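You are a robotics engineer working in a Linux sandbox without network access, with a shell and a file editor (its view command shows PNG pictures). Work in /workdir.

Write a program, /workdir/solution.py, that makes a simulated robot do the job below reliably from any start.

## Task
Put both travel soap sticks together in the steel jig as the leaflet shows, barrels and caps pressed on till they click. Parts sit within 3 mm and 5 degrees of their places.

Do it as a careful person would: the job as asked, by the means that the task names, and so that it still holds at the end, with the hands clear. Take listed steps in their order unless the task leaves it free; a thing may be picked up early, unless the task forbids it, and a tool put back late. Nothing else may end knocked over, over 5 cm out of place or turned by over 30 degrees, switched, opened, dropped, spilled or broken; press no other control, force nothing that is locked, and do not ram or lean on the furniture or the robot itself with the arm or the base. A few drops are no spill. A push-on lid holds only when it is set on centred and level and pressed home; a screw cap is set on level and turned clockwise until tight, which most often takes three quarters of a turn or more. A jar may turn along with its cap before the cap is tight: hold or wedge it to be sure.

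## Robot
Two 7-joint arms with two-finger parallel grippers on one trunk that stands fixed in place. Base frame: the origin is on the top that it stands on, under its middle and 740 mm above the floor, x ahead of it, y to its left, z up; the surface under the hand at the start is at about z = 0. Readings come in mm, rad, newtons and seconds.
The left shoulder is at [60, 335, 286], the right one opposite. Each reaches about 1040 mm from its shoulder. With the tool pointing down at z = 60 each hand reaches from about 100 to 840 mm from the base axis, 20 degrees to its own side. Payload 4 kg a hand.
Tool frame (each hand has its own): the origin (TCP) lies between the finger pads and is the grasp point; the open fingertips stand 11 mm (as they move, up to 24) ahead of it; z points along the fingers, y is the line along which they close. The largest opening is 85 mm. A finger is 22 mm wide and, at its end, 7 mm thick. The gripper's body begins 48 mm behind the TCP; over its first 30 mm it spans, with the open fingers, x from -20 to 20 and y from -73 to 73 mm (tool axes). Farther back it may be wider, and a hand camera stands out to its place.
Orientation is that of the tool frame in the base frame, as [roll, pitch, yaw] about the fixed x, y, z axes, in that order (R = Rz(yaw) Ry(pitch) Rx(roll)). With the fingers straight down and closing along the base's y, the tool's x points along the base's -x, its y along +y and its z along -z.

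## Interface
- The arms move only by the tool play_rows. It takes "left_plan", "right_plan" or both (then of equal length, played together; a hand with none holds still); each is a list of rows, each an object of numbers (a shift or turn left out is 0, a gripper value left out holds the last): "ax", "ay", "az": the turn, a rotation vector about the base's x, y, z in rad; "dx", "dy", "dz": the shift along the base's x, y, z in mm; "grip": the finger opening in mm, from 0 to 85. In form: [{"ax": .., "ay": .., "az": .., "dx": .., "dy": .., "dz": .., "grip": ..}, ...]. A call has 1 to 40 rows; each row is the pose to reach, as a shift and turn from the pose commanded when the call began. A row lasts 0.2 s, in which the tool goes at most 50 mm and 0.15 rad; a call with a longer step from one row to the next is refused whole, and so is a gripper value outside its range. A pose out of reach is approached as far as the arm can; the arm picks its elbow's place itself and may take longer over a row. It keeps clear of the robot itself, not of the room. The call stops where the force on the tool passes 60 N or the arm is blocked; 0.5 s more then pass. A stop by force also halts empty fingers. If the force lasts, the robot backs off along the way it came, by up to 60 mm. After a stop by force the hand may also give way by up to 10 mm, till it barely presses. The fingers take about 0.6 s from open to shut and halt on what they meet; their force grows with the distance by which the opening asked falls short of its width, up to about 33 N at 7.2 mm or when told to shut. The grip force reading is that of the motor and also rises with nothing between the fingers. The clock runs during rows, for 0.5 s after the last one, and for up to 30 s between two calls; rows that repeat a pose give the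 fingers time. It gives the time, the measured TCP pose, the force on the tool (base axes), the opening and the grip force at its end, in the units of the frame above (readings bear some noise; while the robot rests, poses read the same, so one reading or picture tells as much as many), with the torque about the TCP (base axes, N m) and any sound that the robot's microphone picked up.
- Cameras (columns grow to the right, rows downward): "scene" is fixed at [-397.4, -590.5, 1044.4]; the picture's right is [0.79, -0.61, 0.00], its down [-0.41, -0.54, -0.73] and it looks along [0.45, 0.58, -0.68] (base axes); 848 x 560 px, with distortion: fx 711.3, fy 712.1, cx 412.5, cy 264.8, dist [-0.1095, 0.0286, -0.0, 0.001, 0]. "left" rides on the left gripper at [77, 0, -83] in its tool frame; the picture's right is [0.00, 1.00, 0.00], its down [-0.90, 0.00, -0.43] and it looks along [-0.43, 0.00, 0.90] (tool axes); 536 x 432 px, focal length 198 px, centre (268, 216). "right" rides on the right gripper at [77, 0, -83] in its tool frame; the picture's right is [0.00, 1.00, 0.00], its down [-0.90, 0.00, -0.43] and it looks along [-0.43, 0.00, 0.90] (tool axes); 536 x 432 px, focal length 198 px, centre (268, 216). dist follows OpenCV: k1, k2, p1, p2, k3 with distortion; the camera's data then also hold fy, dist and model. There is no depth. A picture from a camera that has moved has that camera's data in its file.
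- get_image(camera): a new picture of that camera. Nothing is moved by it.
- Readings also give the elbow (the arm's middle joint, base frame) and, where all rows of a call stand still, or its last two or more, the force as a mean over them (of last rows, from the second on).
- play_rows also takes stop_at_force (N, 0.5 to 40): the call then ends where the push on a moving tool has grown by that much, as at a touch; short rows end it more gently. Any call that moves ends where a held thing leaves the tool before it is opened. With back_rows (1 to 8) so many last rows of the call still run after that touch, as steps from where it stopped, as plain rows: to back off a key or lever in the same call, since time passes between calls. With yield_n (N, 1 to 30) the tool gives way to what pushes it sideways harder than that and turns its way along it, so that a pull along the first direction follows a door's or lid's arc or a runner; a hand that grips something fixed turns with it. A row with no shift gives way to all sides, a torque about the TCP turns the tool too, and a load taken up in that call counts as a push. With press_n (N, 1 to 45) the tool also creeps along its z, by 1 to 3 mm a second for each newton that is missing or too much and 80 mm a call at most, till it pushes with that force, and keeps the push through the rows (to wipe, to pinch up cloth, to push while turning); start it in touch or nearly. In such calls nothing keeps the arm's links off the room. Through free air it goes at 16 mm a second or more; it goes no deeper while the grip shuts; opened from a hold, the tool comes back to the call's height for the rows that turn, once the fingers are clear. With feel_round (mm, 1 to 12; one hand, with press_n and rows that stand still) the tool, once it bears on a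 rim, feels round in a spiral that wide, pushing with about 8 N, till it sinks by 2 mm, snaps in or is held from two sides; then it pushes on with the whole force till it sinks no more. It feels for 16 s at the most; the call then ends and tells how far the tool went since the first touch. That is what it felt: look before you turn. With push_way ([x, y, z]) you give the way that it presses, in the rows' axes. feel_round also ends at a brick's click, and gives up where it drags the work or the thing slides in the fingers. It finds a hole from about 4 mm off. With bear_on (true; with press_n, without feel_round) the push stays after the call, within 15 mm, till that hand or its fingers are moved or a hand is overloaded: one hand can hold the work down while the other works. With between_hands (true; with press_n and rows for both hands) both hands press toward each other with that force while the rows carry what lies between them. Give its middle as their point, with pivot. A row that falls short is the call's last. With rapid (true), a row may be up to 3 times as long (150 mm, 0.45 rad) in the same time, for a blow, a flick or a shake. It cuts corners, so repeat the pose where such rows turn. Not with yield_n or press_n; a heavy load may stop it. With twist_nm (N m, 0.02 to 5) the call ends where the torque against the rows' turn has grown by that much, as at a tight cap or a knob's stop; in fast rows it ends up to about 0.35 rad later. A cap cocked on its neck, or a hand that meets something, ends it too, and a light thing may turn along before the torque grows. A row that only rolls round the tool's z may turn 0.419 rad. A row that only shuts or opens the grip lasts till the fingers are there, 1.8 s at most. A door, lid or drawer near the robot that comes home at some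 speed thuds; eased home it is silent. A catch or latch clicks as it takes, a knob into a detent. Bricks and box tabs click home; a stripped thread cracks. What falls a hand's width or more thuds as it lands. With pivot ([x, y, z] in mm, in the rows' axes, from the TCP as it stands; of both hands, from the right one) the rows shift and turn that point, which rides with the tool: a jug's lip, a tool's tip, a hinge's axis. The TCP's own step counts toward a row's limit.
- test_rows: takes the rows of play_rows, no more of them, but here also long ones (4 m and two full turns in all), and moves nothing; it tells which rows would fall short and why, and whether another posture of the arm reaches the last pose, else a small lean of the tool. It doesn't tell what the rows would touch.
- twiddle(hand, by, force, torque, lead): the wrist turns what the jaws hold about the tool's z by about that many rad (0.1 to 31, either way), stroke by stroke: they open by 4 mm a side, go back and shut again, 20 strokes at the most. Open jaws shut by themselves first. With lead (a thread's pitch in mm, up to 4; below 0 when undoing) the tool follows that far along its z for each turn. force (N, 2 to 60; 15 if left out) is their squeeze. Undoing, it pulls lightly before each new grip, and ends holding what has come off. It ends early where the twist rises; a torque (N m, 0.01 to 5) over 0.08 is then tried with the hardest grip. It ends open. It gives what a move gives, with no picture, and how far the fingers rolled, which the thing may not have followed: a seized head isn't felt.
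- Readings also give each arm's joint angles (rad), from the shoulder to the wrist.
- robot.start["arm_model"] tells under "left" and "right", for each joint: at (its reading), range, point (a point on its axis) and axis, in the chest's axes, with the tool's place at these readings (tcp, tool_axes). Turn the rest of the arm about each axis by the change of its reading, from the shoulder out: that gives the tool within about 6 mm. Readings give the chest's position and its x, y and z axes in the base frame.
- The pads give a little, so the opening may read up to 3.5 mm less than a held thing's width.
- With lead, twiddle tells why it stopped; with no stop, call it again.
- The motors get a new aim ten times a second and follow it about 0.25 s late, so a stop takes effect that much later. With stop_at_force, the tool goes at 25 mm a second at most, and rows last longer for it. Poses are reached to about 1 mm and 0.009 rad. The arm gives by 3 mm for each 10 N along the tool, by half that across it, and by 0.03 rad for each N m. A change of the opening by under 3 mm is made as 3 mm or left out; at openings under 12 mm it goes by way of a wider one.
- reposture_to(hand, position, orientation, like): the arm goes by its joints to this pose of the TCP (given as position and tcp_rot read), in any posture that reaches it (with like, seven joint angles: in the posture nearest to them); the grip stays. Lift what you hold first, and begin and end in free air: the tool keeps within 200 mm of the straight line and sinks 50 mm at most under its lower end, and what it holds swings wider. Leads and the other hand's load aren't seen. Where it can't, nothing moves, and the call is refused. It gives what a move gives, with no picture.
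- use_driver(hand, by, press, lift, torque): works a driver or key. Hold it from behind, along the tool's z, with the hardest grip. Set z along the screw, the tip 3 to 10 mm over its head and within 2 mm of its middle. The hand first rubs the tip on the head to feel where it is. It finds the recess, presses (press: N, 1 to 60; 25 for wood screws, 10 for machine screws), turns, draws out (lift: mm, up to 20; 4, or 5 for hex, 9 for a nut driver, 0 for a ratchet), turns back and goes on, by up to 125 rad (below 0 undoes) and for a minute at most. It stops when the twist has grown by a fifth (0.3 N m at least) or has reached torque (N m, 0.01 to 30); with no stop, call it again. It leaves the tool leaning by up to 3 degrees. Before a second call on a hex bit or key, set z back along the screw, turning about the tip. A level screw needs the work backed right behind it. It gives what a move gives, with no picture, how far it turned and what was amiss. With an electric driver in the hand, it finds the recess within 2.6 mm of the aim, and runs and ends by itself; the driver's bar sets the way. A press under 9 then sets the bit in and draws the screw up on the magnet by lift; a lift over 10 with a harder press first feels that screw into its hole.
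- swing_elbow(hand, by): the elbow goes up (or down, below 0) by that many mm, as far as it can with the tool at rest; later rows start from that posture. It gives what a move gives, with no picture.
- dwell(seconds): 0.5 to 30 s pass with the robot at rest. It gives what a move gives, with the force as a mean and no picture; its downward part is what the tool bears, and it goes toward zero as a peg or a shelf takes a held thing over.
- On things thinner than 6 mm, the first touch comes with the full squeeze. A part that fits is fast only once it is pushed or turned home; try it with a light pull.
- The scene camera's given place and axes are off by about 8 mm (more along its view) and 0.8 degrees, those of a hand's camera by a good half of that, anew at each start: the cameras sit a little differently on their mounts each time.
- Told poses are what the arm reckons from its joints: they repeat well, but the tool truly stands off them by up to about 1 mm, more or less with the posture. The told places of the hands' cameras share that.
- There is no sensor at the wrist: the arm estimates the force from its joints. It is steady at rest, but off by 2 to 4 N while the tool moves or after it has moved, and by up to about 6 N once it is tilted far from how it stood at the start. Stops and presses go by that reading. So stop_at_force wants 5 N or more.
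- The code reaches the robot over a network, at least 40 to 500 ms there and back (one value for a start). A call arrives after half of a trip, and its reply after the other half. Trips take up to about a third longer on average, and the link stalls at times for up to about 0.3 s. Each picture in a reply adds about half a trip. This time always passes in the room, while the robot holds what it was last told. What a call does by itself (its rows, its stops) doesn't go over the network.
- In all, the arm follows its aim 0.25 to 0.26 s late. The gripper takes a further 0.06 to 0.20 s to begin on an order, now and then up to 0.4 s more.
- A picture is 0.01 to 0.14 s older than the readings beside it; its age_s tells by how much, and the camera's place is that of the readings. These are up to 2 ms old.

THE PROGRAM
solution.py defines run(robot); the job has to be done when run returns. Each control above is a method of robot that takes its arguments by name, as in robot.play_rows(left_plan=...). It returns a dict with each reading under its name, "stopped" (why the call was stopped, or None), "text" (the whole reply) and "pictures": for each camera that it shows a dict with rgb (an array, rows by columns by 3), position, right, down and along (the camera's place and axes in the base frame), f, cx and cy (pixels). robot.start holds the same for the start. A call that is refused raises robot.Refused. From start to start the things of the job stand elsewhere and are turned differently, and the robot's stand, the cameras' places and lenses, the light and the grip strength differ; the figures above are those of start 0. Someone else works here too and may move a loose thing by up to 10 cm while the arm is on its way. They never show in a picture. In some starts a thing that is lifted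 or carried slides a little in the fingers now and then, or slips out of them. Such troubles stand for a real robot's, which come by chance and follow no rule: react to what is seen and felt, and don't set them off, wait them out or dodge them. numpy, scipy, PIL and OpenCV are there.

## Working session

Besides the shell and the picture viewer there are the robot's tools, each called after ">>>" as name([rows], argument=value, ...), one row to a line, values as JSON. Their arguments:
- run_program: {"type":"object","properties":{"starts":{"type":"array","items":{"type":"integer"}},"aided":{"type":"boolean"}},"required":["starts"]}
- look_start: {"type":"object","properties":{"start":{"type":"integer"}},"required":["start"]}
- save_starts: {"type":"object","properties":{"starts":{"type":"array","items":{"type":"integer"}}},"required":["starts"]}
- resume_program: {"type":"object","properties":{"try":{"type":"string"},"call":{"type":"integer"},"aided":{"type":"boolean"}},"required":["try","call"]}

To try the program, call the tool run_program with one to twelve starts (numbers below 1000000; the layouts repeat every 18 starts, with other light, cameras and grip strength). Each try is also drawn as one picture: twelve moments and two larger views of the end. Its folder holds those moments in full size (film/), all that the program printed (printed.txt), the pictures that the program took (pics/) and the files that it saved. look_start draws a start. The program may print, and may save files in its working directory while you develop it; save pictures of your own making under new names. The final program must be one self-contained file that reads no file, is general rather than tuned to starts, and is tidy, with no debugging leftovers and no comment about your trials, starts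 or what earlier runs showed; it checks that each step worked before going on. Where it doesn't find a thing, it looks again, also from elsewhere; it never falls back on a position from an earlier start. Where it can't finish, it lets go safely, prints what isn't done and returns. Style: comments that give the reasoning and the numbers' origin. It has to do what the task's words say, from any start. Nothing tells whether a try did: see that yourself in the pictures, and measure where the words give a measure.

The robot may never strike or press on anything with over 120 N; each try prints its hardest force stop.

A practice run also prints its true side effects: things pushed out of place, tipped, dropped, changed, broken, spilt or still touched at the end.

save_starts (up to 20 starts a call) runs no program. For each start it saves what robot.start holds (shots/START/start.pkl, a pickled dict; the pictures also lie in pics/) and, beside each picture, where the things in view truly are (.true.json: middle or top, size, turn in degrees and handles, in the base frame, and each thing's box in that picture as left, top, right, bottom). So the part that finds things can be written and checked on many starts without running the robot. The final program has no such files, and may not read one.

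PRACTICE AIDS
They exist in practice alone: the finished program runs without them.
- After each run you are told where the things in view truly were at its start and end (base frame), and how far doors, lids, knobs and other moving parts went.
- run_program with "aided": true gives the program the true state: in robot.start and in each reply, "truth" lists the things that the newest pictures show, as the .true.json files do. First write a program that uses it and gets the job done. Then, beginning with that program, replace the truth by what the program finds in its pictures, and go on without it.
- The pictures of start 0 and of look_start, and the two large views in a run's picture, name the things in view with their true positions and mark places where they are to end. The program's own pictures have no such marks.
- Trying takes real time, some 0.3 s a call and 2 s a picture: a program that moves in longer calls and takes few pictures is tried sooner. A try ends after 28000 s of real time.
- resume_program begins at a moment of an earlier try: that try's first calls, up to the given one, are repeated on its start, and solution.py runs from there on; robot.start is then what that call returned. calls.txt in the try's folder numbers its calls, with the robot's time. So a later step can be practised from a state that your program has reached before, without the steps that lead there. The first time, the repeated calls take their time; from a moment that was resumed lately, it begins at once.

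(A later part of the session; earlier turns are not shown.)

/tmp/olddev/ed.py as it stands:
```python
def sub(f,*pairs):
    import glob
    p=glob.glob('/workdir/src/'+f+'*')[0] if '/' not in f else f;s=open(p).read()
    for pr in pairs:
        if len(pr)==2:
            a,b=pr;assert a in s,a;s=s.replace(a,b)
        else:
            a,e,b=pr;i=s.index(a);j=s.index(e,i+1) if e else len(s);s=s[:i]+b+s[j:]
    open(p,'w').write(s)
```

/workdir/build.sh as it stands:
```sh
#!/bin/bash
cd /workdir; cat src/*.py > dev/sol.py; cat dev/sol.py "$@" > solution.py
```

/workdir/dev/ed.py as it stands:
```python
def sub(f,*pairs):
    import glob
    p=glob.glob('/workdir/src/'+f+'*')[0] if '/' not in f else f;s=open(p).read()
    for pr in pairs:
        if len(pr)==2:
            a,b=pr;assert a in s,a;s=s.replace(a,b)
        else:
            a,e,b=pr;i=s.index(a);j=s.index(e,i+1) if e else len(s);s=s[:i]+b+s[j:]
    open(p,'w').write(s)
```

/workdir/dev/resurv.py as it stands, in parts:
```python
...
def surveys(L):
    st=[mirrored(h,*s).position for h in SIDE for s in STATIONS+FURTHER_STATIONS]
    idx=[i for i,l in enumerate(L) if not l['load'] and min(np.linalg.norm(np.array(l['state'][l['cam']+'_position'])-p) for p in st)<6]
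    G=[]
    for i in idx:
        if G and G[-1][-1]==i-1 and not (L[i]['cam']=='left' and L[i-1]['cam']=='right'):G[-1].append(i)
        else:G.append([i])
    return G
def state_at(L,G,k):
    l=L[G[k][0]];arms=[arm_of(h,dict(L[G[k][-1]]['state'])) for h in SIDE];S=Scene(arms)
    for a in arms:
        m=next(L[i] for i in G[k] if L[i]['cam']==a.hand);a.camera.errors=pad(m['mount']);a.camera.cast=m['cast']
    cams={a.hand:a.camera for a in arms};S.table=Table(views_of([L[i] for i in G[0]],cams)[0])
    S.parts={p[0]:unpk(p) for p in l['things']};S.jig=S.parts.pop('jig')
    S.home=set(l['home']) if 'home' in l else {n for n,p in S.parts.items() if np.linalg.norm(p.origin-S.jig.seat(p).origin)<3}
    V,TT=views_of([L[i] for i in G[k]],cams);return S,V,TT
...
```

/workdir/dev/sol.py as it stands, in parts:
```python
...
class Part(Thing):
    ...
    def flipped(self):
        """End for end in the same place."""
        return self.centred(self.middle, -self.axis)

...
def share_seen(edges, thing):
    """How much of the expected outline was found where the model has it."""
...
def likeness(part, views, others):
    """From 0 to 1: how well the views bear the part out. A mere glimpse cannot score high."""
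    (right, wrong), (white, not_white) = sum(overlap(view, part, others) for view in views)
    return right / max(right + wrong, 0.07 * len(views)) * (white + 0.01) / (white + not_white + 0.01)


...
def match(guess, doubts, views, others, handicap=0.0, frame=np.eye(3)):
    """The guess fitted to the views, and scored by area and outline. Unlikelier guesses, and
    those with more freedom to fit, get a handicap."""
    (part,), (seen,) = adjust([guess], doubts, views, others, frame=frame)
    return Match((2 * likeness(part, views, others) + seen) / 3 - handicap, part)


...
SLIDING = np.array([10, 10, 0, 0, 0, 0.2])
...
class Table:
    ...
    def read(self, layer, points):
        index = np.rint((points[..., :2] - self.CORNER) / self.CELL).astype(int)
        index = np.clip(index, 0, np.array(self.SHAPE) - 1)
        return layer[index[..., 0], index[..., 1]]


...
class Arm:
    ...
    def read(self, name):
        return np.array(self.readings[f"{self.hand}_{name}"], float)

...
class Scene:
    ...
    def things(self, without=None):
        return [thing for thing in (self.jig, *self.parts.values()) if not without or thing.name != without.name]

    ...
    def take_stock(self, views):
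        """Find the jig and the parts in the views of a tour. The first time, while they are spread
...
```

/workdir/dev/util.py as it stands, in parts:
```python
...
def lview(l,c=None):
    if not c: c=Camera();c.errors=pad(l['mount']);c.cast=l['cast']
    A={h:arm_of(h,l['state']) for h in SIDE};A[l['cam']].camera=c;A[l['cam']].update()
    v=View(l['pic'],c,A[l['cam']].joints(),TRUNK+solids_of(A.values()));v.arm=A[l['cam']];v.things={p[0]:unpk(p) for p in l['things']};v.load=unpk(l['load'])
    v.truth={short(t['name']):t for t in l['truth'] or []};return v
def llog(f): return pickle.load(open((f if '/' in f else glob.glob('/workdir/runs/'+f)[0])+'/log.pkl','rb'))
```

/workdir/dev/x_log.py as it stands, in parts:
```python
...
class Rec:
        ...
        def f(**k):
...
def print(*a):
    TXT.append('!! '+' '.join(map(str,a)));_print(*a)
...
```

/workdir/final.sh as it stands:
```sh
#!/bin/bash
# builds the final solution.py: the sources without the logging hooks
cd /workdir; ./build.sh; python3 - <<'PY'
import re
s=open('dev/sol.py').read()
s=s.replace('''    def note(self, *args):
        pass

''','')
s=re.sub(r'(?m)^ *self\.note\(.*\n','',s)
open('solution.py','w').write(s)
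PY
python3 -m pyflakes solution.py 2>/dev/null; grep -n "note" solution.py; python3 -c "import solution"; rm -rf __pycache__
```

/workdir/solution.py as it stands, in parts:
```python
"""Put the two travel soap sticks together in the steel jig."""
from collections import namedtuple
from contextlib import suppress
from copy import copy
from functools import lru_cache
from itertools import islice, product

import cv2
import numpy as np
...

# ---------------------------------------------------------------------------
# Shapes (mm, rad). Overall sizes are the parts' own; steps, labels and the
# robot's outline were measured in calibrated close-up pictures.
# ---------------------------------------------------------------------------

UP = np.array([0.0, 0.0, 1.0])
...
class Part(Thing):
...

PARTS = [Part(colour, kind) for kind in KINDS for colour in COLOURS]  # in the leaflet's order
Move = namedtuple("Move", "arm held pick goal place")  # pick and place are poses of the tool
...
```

```bash
cd /workdir; export OMP_NUM_THREADS=1 OPENBLAS_NUM_THREADS=1; cat > dev/t.py <<'E'
from resurv import *
L=llog('034*2075');G=surveys(L);S,V,TT=state_at(L,G,2);print(TT['green foot'])
om=sol.match
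def m(g,d,*a):
    r=om(g,d,*a)
    if g.name=='green foot':print(g.middle,g.axis,'->',r.part.middle,r.part.axis,round(r.score,2),round(likeness(r.part,V,a[1]),2),[round(share_seen([f(v,r.part,a[1],2) for v in V],r.part),2) for f in (colour_edges,rim_edges)])
    return r
sol.match=m;S.take_stock(V)
E
python3 dev/t.py | sed 's/np.float64//g'
```

```text
{'name': 'green case foot', 'centre': [86.0, 117.0, 32.0], 'size': [35.0, 35.0, 23.0], 'yaw': 180.0, 'tilt': 0, 'foot_top_z': [20.0, 43.0]}
[ 85.86 116.52  24.65] [-0. -0. -1.] -> [ 85.46 116.79  24.65] [ 0.  0. -1.] 0.9 0.89 [(1.0), 0.0]
[ 89.15 116.91  31.65] [-0. -0. -1.] -> [ 88.   115.57  31.65] [ 0.  0. -1.] 0.71 0.88 [(0.44), 0.0]
[ 89.83 111.32  31.65] [-0. -0. -1.] -> [ 88.17 115.46  31.65] [ 0.  0. -1.] 0.71 0.88 [(0.45), 0.0]
[ 83.64 118.45  30.3 ] [-0.87  0.5   0.  ] -> [ 83.04 117.95  30.3 ] [-0.9   0.44  0.  ] 0.84 0.85 [(0.87), 0.0]
[ 83.15 116.63  30.3 ] [-1.  0.  0.] -> [ 82.73 116.85  30.3 ] [-1.    0.09  0.  ] 0.84 0.85 [(0.89), 0.0]
[ 84.97 119.79  30.3 ] [-0.5   0.87  0.  ] -> [ 84.14 119.18  30.3 ] [-0.52  0.85  0.  ] 0.79 0.83 [(0.79), 0.0]
[ 90.45 116.63  30.3 ] [1. 0. 0.] -> [ 88.77 116.65  30.3 ] [ 1.   -0.02  0.  ] 0.74 0.83 [(0.68), (0.3)]
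[ 89.96 114.8   30.3 ] [ 0.87 -0.5   0.  ] -> [ 88.36 115.37  30.3 ] [ 0.89 -0.46  0.  ] 0.73 0.83 [(0.7), (0.25)]
[ 86.44 117.02  37.3 ] [-1.  0.  0.] -> [ 86.98 115.11  37.3 ] [-1.    0.07  0.  ] 0.65 0.81 [(0.41), 0.0]
[ 86.8  120.28  30.3 ] [0. 1. 0.] -> [ 85.51 120.01  30.3 ] [-0.05  1.    0.  ] 0.75 0.8 [(0.69), 0.0]
[ 85.72 116.5   31.65] [0. 0. 1.] -> [ 85.4  116.89  31.65] [0. 0. 1.] 0.88 0.88 [(1.0), (0.74)]
[ 82.43 116.11  24.65] [0. 0. 1.] -> [ 82.44 118.03  24.65] [0. 0. 1.] 0.71 0.82 [(0.5), (0.49)]
[ 83.09 122.19  24.65] [0. 0. 1.] -> [ 82.43 118.08  24.65] [0. 0. 1.] 0.71 0.82 [(0.49), (0.48)]
[101.93 102.19  25.65] [0. 0. 1.] -> [ 94.76 107.86  26.3 ] [0. 0. 1.] 0.37 0.5 [(0.09), (0.1)]
[101.93 102.19  33.65] [0. 0. 1.] -> [ 90.32 112.4   28.75] [0. 0. 1.] 0.52 0.66 [(0.21), (0.3)]
[101.93 102.19  43.65] [0. 0. 1.] -> [ 85.65 116.73  32.06] [0. 0. 1.] 0.88 0.88 [(1.0), (0.73)]
[ 85.19 116.87  24.33] [-0.04  0.01 -1.  ] -> [ 85.1  116.9   24.28] [-0.06  0.02 -1.  ] 0.84 0.88 [(1.0), 0.0]
[ 85.31 116.94  32.  ] [-0.02  0.03  1.  ] -> [ 85.48 116.88  31.89] [0.03 0.01 1.  ] 0.81 0.89 [(1.0), (0.74)]
[ 85.32 116.94  31.99] [-0.02  0.03  1.  ] -> [ 85.49 116.87  31.89] [0.03 0.01 1.  ] 0.81 0.89 [(1.0), (0.74)]
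```

```bash
cd /workdir; export OMP_NUM_THREADS=1 OPENBLAS_NUM_THREADS=1; cat > dev/t.py <<'E'
from util import *
import re
orim=sol.rim_edges;K=[1]
def rim(*a):
    e=orim(*a);return e._replace(expected=e.expected*K[0])
sol.rim_edges=rim
for f in sys.argv[1:]:
    try:txt=open(f+'/notes.txt').read();L=llog(f)
    except Exception: continue
    for m in re.finditer(r'/(\d+)\]  measure (\w+ foot) .*\n(?:  #.*\n)*\[\d+/(\d+)\]  measure \2 .*\n.*width',txt):
        v=lview(L[int(m[3])]);p=v.things[m[2]];T=v.truth.get(m[2]);o=[t for t in v.things.values() if t is not p]
        if not T or np.linalg.norm(p.middle-T['centre'])>5:continue
        out=[]
        for K[0] in(1,.6):out.append(match(p,SLIDING,[v],o).score-match(p.flipped(),SLIDING,[v],o).score)
        print(int(round(T.get('tilt',0)/90)),'%.2f %.2f'%tuple(out),f[5:],m[3])
E
ls -d runs/01[6-9]* runs/02[0-8]* runs/03* | xargs -P2 -n20 python3 dev/t.py | sort -k1,1n -k3,3n > /tmp/a; grep ^0 /tmp/a | head -5; grep -c ^0 /tmp/a; grep -v ^0 /tmp/a
```

```text
0 -0.01 0.02 017_start38 16
0 -0.00 0.03 018_start25 16
0 -0.01 0.03 028_start1013 40
0 0.03 0.03 017_start33 23
0 0.02 0.06 028_start1008 60
232
1 -0.04 0.00 028_start1010 27
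1 -0.04 0.01 033_start2066 23
1 -0.03 0.02 027_start1005 63
1 -0.02 0.03 028_start1008 56
1 -0.02 0.03 034_start2070 101
1 -0.03 0.03 027_start1008 31
1 -0.02 0.04 028_start1008 27
1 -0.02 0.04 028_start1014 43
1 -0.03 0.04 030_start2023 32
1 0.02 0.07 034_start2075 63
1 0.05 0.09 034_start2075 83
1 0.22 0.22 028_start1008 23
2 0.07 0.07 034_start2070 39
2 0.21 0.18 028_start1008 48
2 0.21 0.18 028_start1010 23
2 0.19 0.19 030_start2023 28
2 0.22 0.22 027_start1008 27
2 0.27 0.25 027_start1008 23
2 0.28 0.28 028_start1008 52
2 0.30 0.28 034_start2070 76
2 0.32 0.30 034_start2070 58
2 0.33 0.31 034_start2070 97
```

```bash
cd /workdir; export OMP_NUM_THREADS=1 OPENBLAS_NUM_THREADS=1; python3 - <<'E'
import sys; sys.path.insert(0,'dev')
from ed import sub
sub('20',
('''    """Where the brightness jumps at the part's rim, which is what the next part has to meet."""''','''    """Where the brightness jumps at the part's rim, which is what the next part has to meet.

    Light and shade leave only about 60 % of it to be seen."""'''),
("normals[found], expected.sum())","normals[found], 0.6 * expected.sum())"))
E
./build.sh dev/x_log.py; python3 dev/resurv.py runs/034_start{2075,2070,1009} > /tmp/a & python3 dev/resurv.py runs/034_start{1014,2072,2078,2083} runs/033* runs/032_start2028 > /tmp/b; wait; cat /tmp/a /tmp/b
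```

```text
034:2075 #3(7s) gf e1 90/90 s0.88 | #4(6s) gf e0 90/90 s0.88 | #6(30s) gb MISSING ([222.0, 529.0, -722.0], 90)
034:2070 #2(16s) pf e2 180/180 s0.95 | #3(25s) pf e0 180/180 s0.93 | #4(22s) pf e1 180/180 s0.92 | #5(6s) pf e1 180/180 s0.92 | #9(8s) pc e0 90/90 s0.93
034:1009 #2(11s) gb e1 90/90 s0.92 | #3(12s) pb e2 90/90 s0.93 | #4(19s) pb e2 90/90 s0.93 | #5(16s) gs MISSING ([-497.0, 301.0, -728.0], 90)
034:1014 #2(13s) gb e1 90/90 s0.89 | #3(6s) gb e1 90/90 s0.90
034:2078 #1(12s) gb e1 90/90 s0.92 | #2(13s) gc e2 180/180 s0.79
034:2083 #3(11s) gb e1 90/90 s0.90 | #4(9s) pb e1 90/90 s0.88 | #5(7s) gs e1 90/90 s0.94 | #6(14s) gs e1 0/180 s0.00
033:2066 #1(11s) gf e1 90/90 s0.89
032:2028 #2(7s) gc e1 90/90 s0.94
```

```bash
cd /workdir; python3 - <<'E'
import sys,glob; sys.path.insert(0,'dev')
from ed import sub
sub('00',('"""Put the two travel soap sticks together in the steel jig."""','''"""Put the two travel soap sticks together in the steel jig.

Both hands first tour the table. Models of the jig and the eight parts are fitted to their
pictures, which also calibrates the cameras. The parts then go in as the leaflet shows: feet,
barrels, sticks, caps. Each is measured from close by before it is gripped, in the fingers over
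its seat, and again once it is let go; barrels and caps also have to be heard to click. After
any setback the hand is freed and the table toured anew, and a fallen part is stood up again.
"""'''))
sub('60',("PARTS = [Part(",'''# ---------------------------------------------------------------------------
# Keeping track of the things and choosing the next move
# ---------------------------------------------------------------------------

PARTS = [Part('''))
for f in sorted(glob.glob('src/*.py'))[:-1]:
    s=open(f).read().rstrip('\n');open(f,'w').write(s+('\n\n' if '00_' in f else '\n\n\n'))
E
./final.sh; cat > dev/lint.py <<'E'
import ast,re,collections
s=open('/workdir/solution.py').read();t=ast.parse(s)
c=collections.Counter()
for n in ast.walk(t):
    if isinstance(n,ast.Name) and isinstance(n.ctx,ast.Load):c[n.id]+=1
    if isinstance(n,ast.Attribute) and isinstance(n.ctx,ast.Load):c[n.attr]+=1
for n in ast.walk(t):
    names=[n.name] if isinstance(n,(ast.FunctionDef,ast.ClassDef)) else [n.asname or n.name] if isinstance(n,ast.alias) else [n.id] if isinstance(n,ast.Name) else [n.attr] if isinstance(n,ast.Attribute) else []
    for k in names:
        if not c[k] and k[0]!='_':print('unused',k)
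    if isinstance(n,ast.FunctionDef):
        used={m.id for m in ast.walk(n) if isinstance(m,ast.Name) and isinstance(m.ctx,ast.Load)}
        for k in [a.arg for a in n.args.args]+[m.id for m in ast.walk(n) if isinstance(m,ast.Name)]:
            if k not in used and k not in('self','_','cls'):print('local',n.name,k)
print('longest',sorted(map(len,s.split('\n')))[-8:],'lines',s.count('\n'),'4nl' if '\n\n\n\n' in s else '')
E
python3 dev/lint.py; ./build.sh dev/x_log.py
```

```text
unused run
local outline eye
local reckon_load score
longest [110, 110, 111, 111, 113, 113, 113, 114] lines 1695 4nl
```

>>> run_program(starts=[3006,3007,3008,3009,3010,3011,3012,3013,3014,3015,3016,3017], aided=true)

```text
start 3006: the program ran to its end; ended at 594 s after 293 calls; force stops 0; side effects: none; picture: runs/035_start3006/film.png
truly, at the start (base frame, mm): steel jig middle [113.0, 115.0, 10.0], turned 0.0 degrees; purple case foot middle [139.0, 427.0, 12.0], turned 64.0 degrees; purple soap stick middle [236.0, 10.0, 35.0], turned -55.0 degrees; green case foot middle [222.0, -121.0, 12.0], turned 158.0 degrees; green soap stick middle [58.0, -131.0, 35.0], turned 19.0 degrees; purple case barrel middle [131.0, 239.0, 30.0], turned -101.0 degrees; purple case cap middle [114.0, 2.0, 20.0], turned -1.0 degrees; green case barrel middle [305.0, 100.0, 30.0], turned 22.0 degrees; green case cap middle [297.0, 373.0, 20.0], turned 24.0 degrees; soap stick leaflet middle [487.0, 82.0, 133.0], turned -93.0 degrees
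truly, at the end (base frame, mm): steel jig middle [113.0, 115.0, 10.0], turned 0.0 degrees; purple case foot middle [61.0, 116.0, 26.0], turned -25.0 degrees; purple soap stick middle [61.0, 116.0, 72.0], turned -54.0 degrees; green case foot middle [166.0, 115.0, 26.0], turned 157.0 degrees; purple case barrel middle [61.0, 116.0, 61.0], turned -70.0 degrees; purple case cap middle [61.0, 116.0, 93.0], turned 0.0 degrees; green case barrel middle [166.0, 115.0, 61.0], turned 18.0 degrees; green case cap middle [166.0, 115.0, 93.0], turned -6.0 degrees
Setback: the purple foot is no longer where it was.
Both soap sticks are put together; barrels and caps clicked home.

start 3007: the program ran to its end; ended at 772 s after 355 calls; force stops 0; side effects: none; picture: runs/035_start3007/film.png
truly, at the start (base frame, mm): steel jig middle [65.0, 173.0, 10.0], turned -177.0 degrees; purple case foot middle [339.0, 34.0, 12.0], turned -38.0 degrees; purple soap stick middle [225.0, 230.0, 35.0], turned 85.0 degrees; green case foot middle [137.0, -86.0, 12.0], turned -160.0 degrees; green soap stick middle [273.0, -217.0, 35.0], turned -89.0 degrees; purple case barrel middle [212.0, -120.0, 30.0], turned -3.0 degrees; purple case cap middle [286.0, -147.0, 20.0], turned 33.0 degrees; green case barrel middle [10.0, -213.0, 30.0], turned 173.0 degrees; green case cap middle [249.0, -26.0, 20.0], turned 170.0 degrees; soap stick leaflet middle [516.0, -78.0, 133.0], turned -85.0 degrees
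truly, at the end (base frame, mm): steel jig middle [65.0, 173.0, 10.0], turned -177.0 degrees; purple case foot middle [117.0, 177.0, 26.0], turned -53.0 degrees; purple soap stick middle [116.0, 177.0, 72.0], turned 56.0 degrees; green case foot middle [13.0, 170.0, 26.0], turned -160.0 degrees; green soap stick middle [12.0, 171.0, 72.0], turned -70.0 degrees; purple case barrel middle [117.0, 177.0, 61.0], turned -3.0 degrees; purple case cap middle [117.0, 177.0, 93.0], turned 32.0 degrees; green case barrel middle [13.0, 171.0, 61.0], turned 150.0 degrees; green case cap middle [13.0, 171.0, 93.0], turned 124.0 degrees
Setback: the green barrel slipped out of the fingers.
Setback: the green stick slipped out of the fingers.
Both soap sticks are put together; barrels and caps clicked home.

start 3008: the program ran to its end; ended at 538 s after 242 calls; force stops 0; side effects: none; picture: runs/035_start3008/film.png
truly, at the start (base frame, mm): steel jig middle [171.0, -33.0, 10.0], turned -70.0 degrees; purple case foot middle [163.0, 237.0, 12.0], turned 87.0 degrees; purple soap stick middle [292.0, -11.0, 35.0], turned -50.0 degrees; green case foot middle [90.0, 116.0, 12.0], turned 6.0 degrees; green soap stick middle [142.0, -309.0, 35.0], turned -7.0 degrees; purple case barrel middle [40.0, -95.0, 30.0], turned -11.0 degrees; purple case cap middle [170.0, -218.0, 20.0], turned 13.0 degrees; green case barrel middle [257.0, 193.0, 30.0], turned 58.0 degrees; green case cap middle [318.0, 268.0, 20.0], turned -123.0 degrees; soap stick leaflet middle [445.0, -36.0, 133.0], turned -94.0 degrees
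truly, at the end (base frame, mm): steel jig middle [171.0, -33.0, 10.0], turned -70.0 degrees; purple case foot middle [154.0, 16.0, 26.0], turned 86.0 degrees; green case foot middle [189.0, -83.0, 26.0], turned 6.0 degrees; purple case barrel middle [154.0, 16.0, 61.0], turned 33.0 degrees; purple case cap middle [154.0, 16.0, 93.0], turned 13.0 degrees; green case barrel middle [189.0, -83.0, 61.0], turned 58.0 degrees; green case cap middle [189.0, -83.0, 93.0], turned -121.0 degrees
Both soap sticks are put together; barrels and caps clicked home.

start 3009: the program ran to its end; ended at 772 s after 368 calls; force stops 0; side effects: none; picture: runs/035_start3009/film.png
truly, at the start (base frame, mm): steel jig middle [244.0, -38.0, 10.0], turned 29.0 degrees; purple case foot middle [40.0, 110.0, 12.0], turned -84.0 degrees; purple soap stick middle [74.0, 224.0, 35.0], turned 109.0 degrees; green case foot middle [255.0, -350.0, 12.0], turned 139.0 degrees; green soap stick middle [103.0, -113.0, 35.0], turned -90.0 degrees; purple case barrel middle [260.0, -178.0, 30.0], turned 79.0 degrees; purple case cap middle [53.0, -177.0, 20.0], turned 27.0 degrees; green case barrel middle [314.0, 263.0, 30.0], turned -6.0 degrees; green case cap middle [83.0, -14.0, 20.0], turned -165.0 degrees; soap stick leaflet middle [479.0, -104.0, 133.0], turned -92.0 degrees
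truly, at the end (base frame, mm): steel jig middle [244.0, -38.0, 10.0], turned 29.0 degrees; purple case foot middle [198.0, -63.0, 26.0], turned -50.0 degrees; green case foot middle [290.0, -14.0, 26.0], turned 122.0 degrees; purple case barrel middle [198.0, -63.0, 61.0], turned 80.0 degrees; purple case cap middle [198.0, -63.0, 93.0], turned 20.0 degrees; green case barrel middle [290.0, -14.0, 61.0], turned -13.0 degrees; green case cap middle [290.0, -14.0, 93.0], turned -165.0 degrees
Setback: the green foot slipped out of the fingers.
Setback: the purple foot slipped out of the fingers.
Both soap sticks are put together; barrels and caps clicked home.

start 3010: the program ran to its end; ended at 487 s after 242 calls; force stops 0; side effects: none; picture: runs/035_start3010/film.png
truly, at the start (base frame, mm): steel jig middle [198.0, -50.0, 10.0], turned -90.0 degrees; purple case foot middle [76.0, -117.0, 12.0], turned -100.0 degrees; purple soap stick middle [79.0, 162.0, 35.0], turned 63.0 degrees; green case foot middle [111.0, -19.0, 12.0], turned 123.0 degrees; green soap stick middle [323.0, -238.0, 35.0], turned -72.0 degrees; purple case barrel middle [122.0, -235.0, 30.0], turned 93.0 degrees; purple case cap middle [320.0, -32.0, 20.0], turned -178.0 degrees; green case barrel middle [71.0, 55.0, 30.0], turned -93.0 degrees; green case cap middle [233.0, 143.0, 20.0], turned 165.0 degrees; soap stick leaflet middle [489.0, -123.0, 133.0], turned -82.0 degrees
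truly, at the end (base frame, mm): steel jig middle [198.0, -50.0, 10.0], turned -90.0 degrees; purple case foot middle [198.0, 1.0, 26.0], turned -101.0 degrees; green case foot middle [198.0, -101.0, 26.0], turned 123.0 degrees; purple case barrel middle [198.0, 1.0, 61.0], turned 93.0 degrees; purple case cap middle [198.0, 1.0, 93.0], turned -179.0 degrees; green case barrel middle [198.0, -101.0, 61.0], turned -93.0 degrees; green case cap middle [198.0, -101.0, 93.0], turned 165.0 degrees
Both soap sticks are put together; barrels and caps clicked home.

start 3011: the program ran to its end; ended at 708 s after 291 calls; force stops 0; side effects: none; picture: runs/035_start3011/film.png
truly, at the start (base frame, mm): steel jig middle [102.0, 50.0, 10.0], turned 90.0 degrees; purple case foot middle [145.0, -149.0, 12.0], turned 173.0 degrees; purple soap stick middle [208.0, -315.0, 35.0], turned 125.0 degrees; green case foot middle [71.0, 210.0, 12.0], turned -129.0 degrees; green soap stick middle [19.0, 80.0, 35.0], turned 155.0 degrees; purple case barrel middle [232.0, -34.0, 30.0], turned -158.0 degrees; purple case cap middle [270.0, 171.0, 20.0], turned 16.0 degrees; green case barrel middle [252.0, -110.0, 30.0], turned 74.0 degrees; green case cap middle [219.0, -243.0, 20.0], turned -39.0 degrees
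truly, at the end (base frame, mm): steel jig middle [102.0, 50.0, 10.0], turned 90.0 degrees; purple case foot middle [102.0, -1.0, 26.0], turned -68.0 degrees; purple soap stick middle [103.0, -2.0, 72.0], turned -160.0 degrees; green case foot middle [103.0, 102.0, 26.0], turned -133.0 degrees; purple case barrel middle [102.0, -1.0, 61.0], turned -99.0 degrees; purple case cap middle [102.0, -1.0, 93.0], turned -44.0 degrees; green case barrel middle [103.0, 102.0, 61.0], turned 73.0 degrees; green case cap middle [103.0, 102.0, 93.0], turned -39.0 degrees
Setback: the green foot is no longer where it was.
Both soap sticks are put together; barrels and caps clicked home.

start 3012: the program ran to its end; ended at 853 s after 392 calls; force stops 0; side effects: none; picture: runs/035_start3012/film.png
truly, at the start (base frame, mm): steel jig middle [205.0, -38.0, 10.0], turned 39.0 degrees; purple case foot middle [125.0, -254.0, 12.0], turned 2.0 degrees; purple soap stick middle [229.0, -174.0, 35.0], turned -71.0 degrees; green case foot middle [143.0, 269.0, 12.0], turned 171.0 degrees; green soap stick middle [111.0, 132.0, 35.0], turned -156.0 degrees; purple case barrel middle [59.0, 226.0, 30.0], turned -146.0 degrees; purple case cap middle [288.0, 133.0, 20.0], turned -72.0 degrees; green case barrel middle [271.0, -254.0, 30.0], turned -70.0 degrees; green case cap middle [24.0, -229.0, 20.0], turned 152.0 degrees
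truly, at the end (base frame, mm): steel jig middle [205.0, -38.0, 10.0], turned 39.0 degrees; purple case foot middle [164.0, -70.0, 26.0], turned -28.0 degrees; green case foot middle [245.0, -4.0, 26.0], turned 171.0 degrees; green soap stick middle [245.0, -5.0, 72.0], turned -155.0 degrees; purple case barrel middle [164.0, -70.0, 61.0], turned -101.0 degrees; purple case cap middle [164.0, -70.0, 93.0], turned -72.0 degrees; green case barrel middle [245.0, -4.0, 61.0], turned -70.0 degrees; green case cap middle [245.0, -4.0, 93.0], turned -144.0 degrees
Setback: the purple foot is no longer where it was.
Setback: the green cap slipped out of the fingers.
Both soap sticks are put together; barrels and caps clicked home.

start 3013: the program ran to its end; ended at 772 s after 366 calls; force stops 0; side effects: none; picture: runs/035_start3013/film.png
truly, at the start (base frame, mm): steel jig middle [240.0, -79.0, 10.0], turned -109.0 degrees; purple case foot middle [95.0, 164.0, 12.0], turned -122.0 degrees; purple soap stick middle [88.0, 64.0, 35.0], turned -74.0 degrees; green case foot middle [79.0, -53.0, 12.0], turned 101.0 degrees; green soap stick middle [300.0, -345.0, 35.0], turned -127.0 degrees; purple case barrel middle [97.0, -223.0, 30.0], turned -170.0 degrees; purple case cap middle [183.0, -343.0, 20.0], turned 36.0 degrees; green case barrel middle [-12.0, 189.0, 30.0], turned -81.0 degrees; green case cap middle [187.0, 127.0, 20.0], turned -110.0 degrees; soap stick leaflet middle [504.0, 2.0, 133.0], turned -85.0 degrees
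truly, at the end (base frame, mm): steel jig middle [240.0, -79.0, 10.0], turned -109.0 degrees; purple case foot middle [257.0, -29.0, 26.0], turned -133.0 degrees; green case foot middle [223.0, -128.0, 26.0], turned 89.0 degrees; purple case barrel middle [257.0, -29.0, 61.0], turned -165.0 degrees; purple case cap middle [257.0, -29.0, 93.0], turned 20.0 degrees; green case barrel middle [223.0, -128.0, 61.0], turned -73.0 degrees; green case cap middle [223.0, -128.0, 93.0], turned -118.0 degrees
Setback: the green foot is no longer where it was.
Setback: the purple foot slipped out of the fingers.
Both soap sticks are put together; barrels and caps clicked home.

start 3014: the program ran to its end; ended at 1133 s after 510 calls; force stops 0; side effects: none; picture: runs/035_start3014/film.png
truly, at the start (base frame, mm): steel jig middle [143.0, -137.0, 10.0], turned -115.0 degrees; purple case foot middle [14.0, -176.0, 12.0], turned 169.0 degrees; purple soap stick middle [201.0, 217.0, 35.0], turned 179.0 degrees; green case foot middle [282.0, -247.0, 12.0], turned 9.0 degrees; green soap stick middle [332.0, -119.0, 35.0], turned 123.0 degrees; purple case barrel middle [255.0, 19.0, 30.0], turned 156.0 degrees; purple case cap middle [208.0, -296.0, 20.0], turned -35.0 degrees; green case barrel middle [166.0, 22.0, 30.0], turned -69.0 degrees; green case cap middle [113.0, 159.0, 20.0], turned 98.0 degrees; soap stick leaflet middle [473.0, -61.0, 133.0], turned -88.0 degrees
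truly, at the end (base frame, mm): steel jig middle [143.0, -137.0, 10.0], turned -115.0 degrees; purple case foot middle [14.0, -176.0, 12.0], turned 169.0 degrees; purple soap stick middle [201.0, 217.0, 35.0], turned 179.0 degrees; green case foot middle [466.0, -820.0, 18.0], turned 110.0 degrees; green soap stick middle [332.0, -119.0, 35.0], turned 123.0 degrees; purple case barrel middle [255.0, 19.0, 30.0], turned 156.0 degrees; purple case cap middle [208.0, -296.0, 20.0], turned -35.0 degrees; green case barrel middle [166.0, 22.0, 30.0], turned -69.0 degrees; green case cap middle [113.0, 159.0, 20.0], turned 98.0 degrees
Setback: the green foot slipped out of the fingers.
Setback: the green foot was not found.
Setback: the green foot was not found.
Setback: the green foot was not found.
Setback: the green foot was not found.
Setback: the green foot was not found.
Setback: the green foot was not found.
Setback: the green foot was not found.
Setback: the green foot was not found.
Setback: the green foot was not found.
Not done: these parts are not fitted: green foot, purple foot, green barrel, purple barrel, green stick, purple stick, green cap, purple cap.

start 3015: the program ran to its end; ended at 492 s after 247 calls; force stops 0; side effects: none; picture: runs/035_start3015/film.png
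truly, at the start (base frame, mm): steel jig middle [244.0, 88.0, 10.0], turned -17.0 degrees; purple case foot middle [31.0, 163.0, 12.0], turned 82.0 degrees; purple soap stick middle [232.0, 428.0, 35.0], turned -124.0 degrees; green case foot middle [184.0, -78.0, 12.0], turned -166.0 degrees; green soap stick middle [331.0, -36.0, 35.0], turned -80.0 degrees; purple case barrel middle [241.0, 234.0, 30.0], turned -121.0 degrees; purple case cap middle [26.0, -122.0, 20.0], turned 169.0 degrees; green case barrel middle [98.0, -43.0, 30.0], turned 48.0 degrees; green case cap middle [277.0, 311.0, 20.0], turned -28.0 degrees; soap stick leaflet middle [514.0, 76.0, 133.0], turned -87.0 degrees
truly, at the end (base frame, mm): steel jig middle [244.0, 88.0, 10.0], turned -17.0 degrees; purple case foot middle [194.0, 104.0, 26.0], turned 80.0 degrees; green case foot middle [294.0, 73.0, 26.0], turned -167.0 degrees; purple case barrel middle [194.0, 104.0, 61.0], turned -120.0 degrees; purple case cap middle [194.0, 104.0, 93.0], turned 168.0 degrees; green case barrel middle [294.0, 73.0, 61.0], turned 48.0 degrees; green case cap middle [294.0, 73.0, 93.0], turned -29.0 degrees
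Both soap sticks are put together; barrels and caps clicked home.

start 3016: the program ran to its end; ended at 466 s after 238 calls; force stops 0; side effects: none; picture: runs/035_start3016/film.png
truly, at the start (base frame, mm): steel jig middle [330.0, -20.0, 10.0], turned 88.0 degrees; purple case foot middle [87.0, 29.0, 12.0], turned -12.0 degrees; purple soap stick middle [168.0, 130.0, 35.0], turned -78.0 degrees; green case foot middle [259.0, -175.0, 12.0], turned -69.0 degrees; green soap stick middle [202.0, -139.0, 35.0], turned 84.0 degrees; purple case barrel middle [271.0, -322.0, 30.0], turned 26.0 degrees; purple case cap middle [15.0, -190.0, 20.0], turned -156.0 degrees; green case barrel middle [252.0, 158.0, 30.0], turned -112.0 degrees; green case cap middle [179.0, 27.0, 20.0], turned -177.0 degrees; soap stick leaflet middle [500.0, -195.0, 133.0], turned -90.0 degrees
truly, at the end (base frame, mm): steel jig middle [330.0, -20.0, 10.0], turned 88.0 degrees; purple case foot middle [328.0, -73.0, 26.0], turned 4.0 degrees; green case foot middle [332.0, 32.0, 26.0], turned -67.0 degrees; purple case barrel middle [328.0, -73.0, 61.0], turned 28.0 degrees; purple case cap middle [328.0, -73.0, 93.0], turned -157.0 degrees; green case barrel middle [332.0, 32.0, 61.0], turned -110.0 degrees; green case cap middle [332.0, 32.0, 93.0], turned -178.0 degrees
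Both soap sticks are put together; barrels and caps clicked home.

start 3017: the program ran to its end; ended at 575 s after 243 calls; force stops 0; side effects: none; picture: runs/035_start3017/film.png
truly, at the start (base frame, mm): steel jig middle [215.0, -92.0, 10.0], turned -89.0 degrees; purple case foot middle [103.0, 50.0, 12.0], turned -2.0 degrees; purple soap stick middle [217.0, 162.0, 35.0], turned 91.0 degrees; green case foot middle [233.0, -386.0, 12.0], turned 28.0 degrees; green soap stick middle [202.0, -280.0, 35.0], turned 39.0 degrees; purple case barrel middle [31.0, -101.0, 30.0], turned 166.0 degrees; purple case cap middle [99.0, -192.0, 20.0], turned -105.0 degrees; green case barrel middle [331.0, -135.0, 30.0], turned -111.0 degrees; green case cap middle [189.0, 57.0, 20.0], turned 89.0 degrees; soap stick leaflet middle [525.0, -91.0, 133.0], turned -88.0 degrees
truly, at the end (base frame, mm): steel jig middle [215.0, -92.0, 10.0], turned -89.0 degrees; purple case foot middle [215.0, -41.0, 26.0], turned 1.0 degrees; green case foot middle [216.0, -145.0, 26.0], turned 29.0 degrees; purple case barrel middle [215.0, -41.0, 61.0], turned 166.0 degrees; purple case cap middle [215.0, -41.0, 93.0], turned -106.0 degrees; green case barrel middle [216.0, -145.0, 61.0], turned -110.0 degrees; green case cap middle [216.0, -145.0, 93.0], turned 90.0 degrees
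Both soap sticks are put together; barrels and caps clicked home.
```

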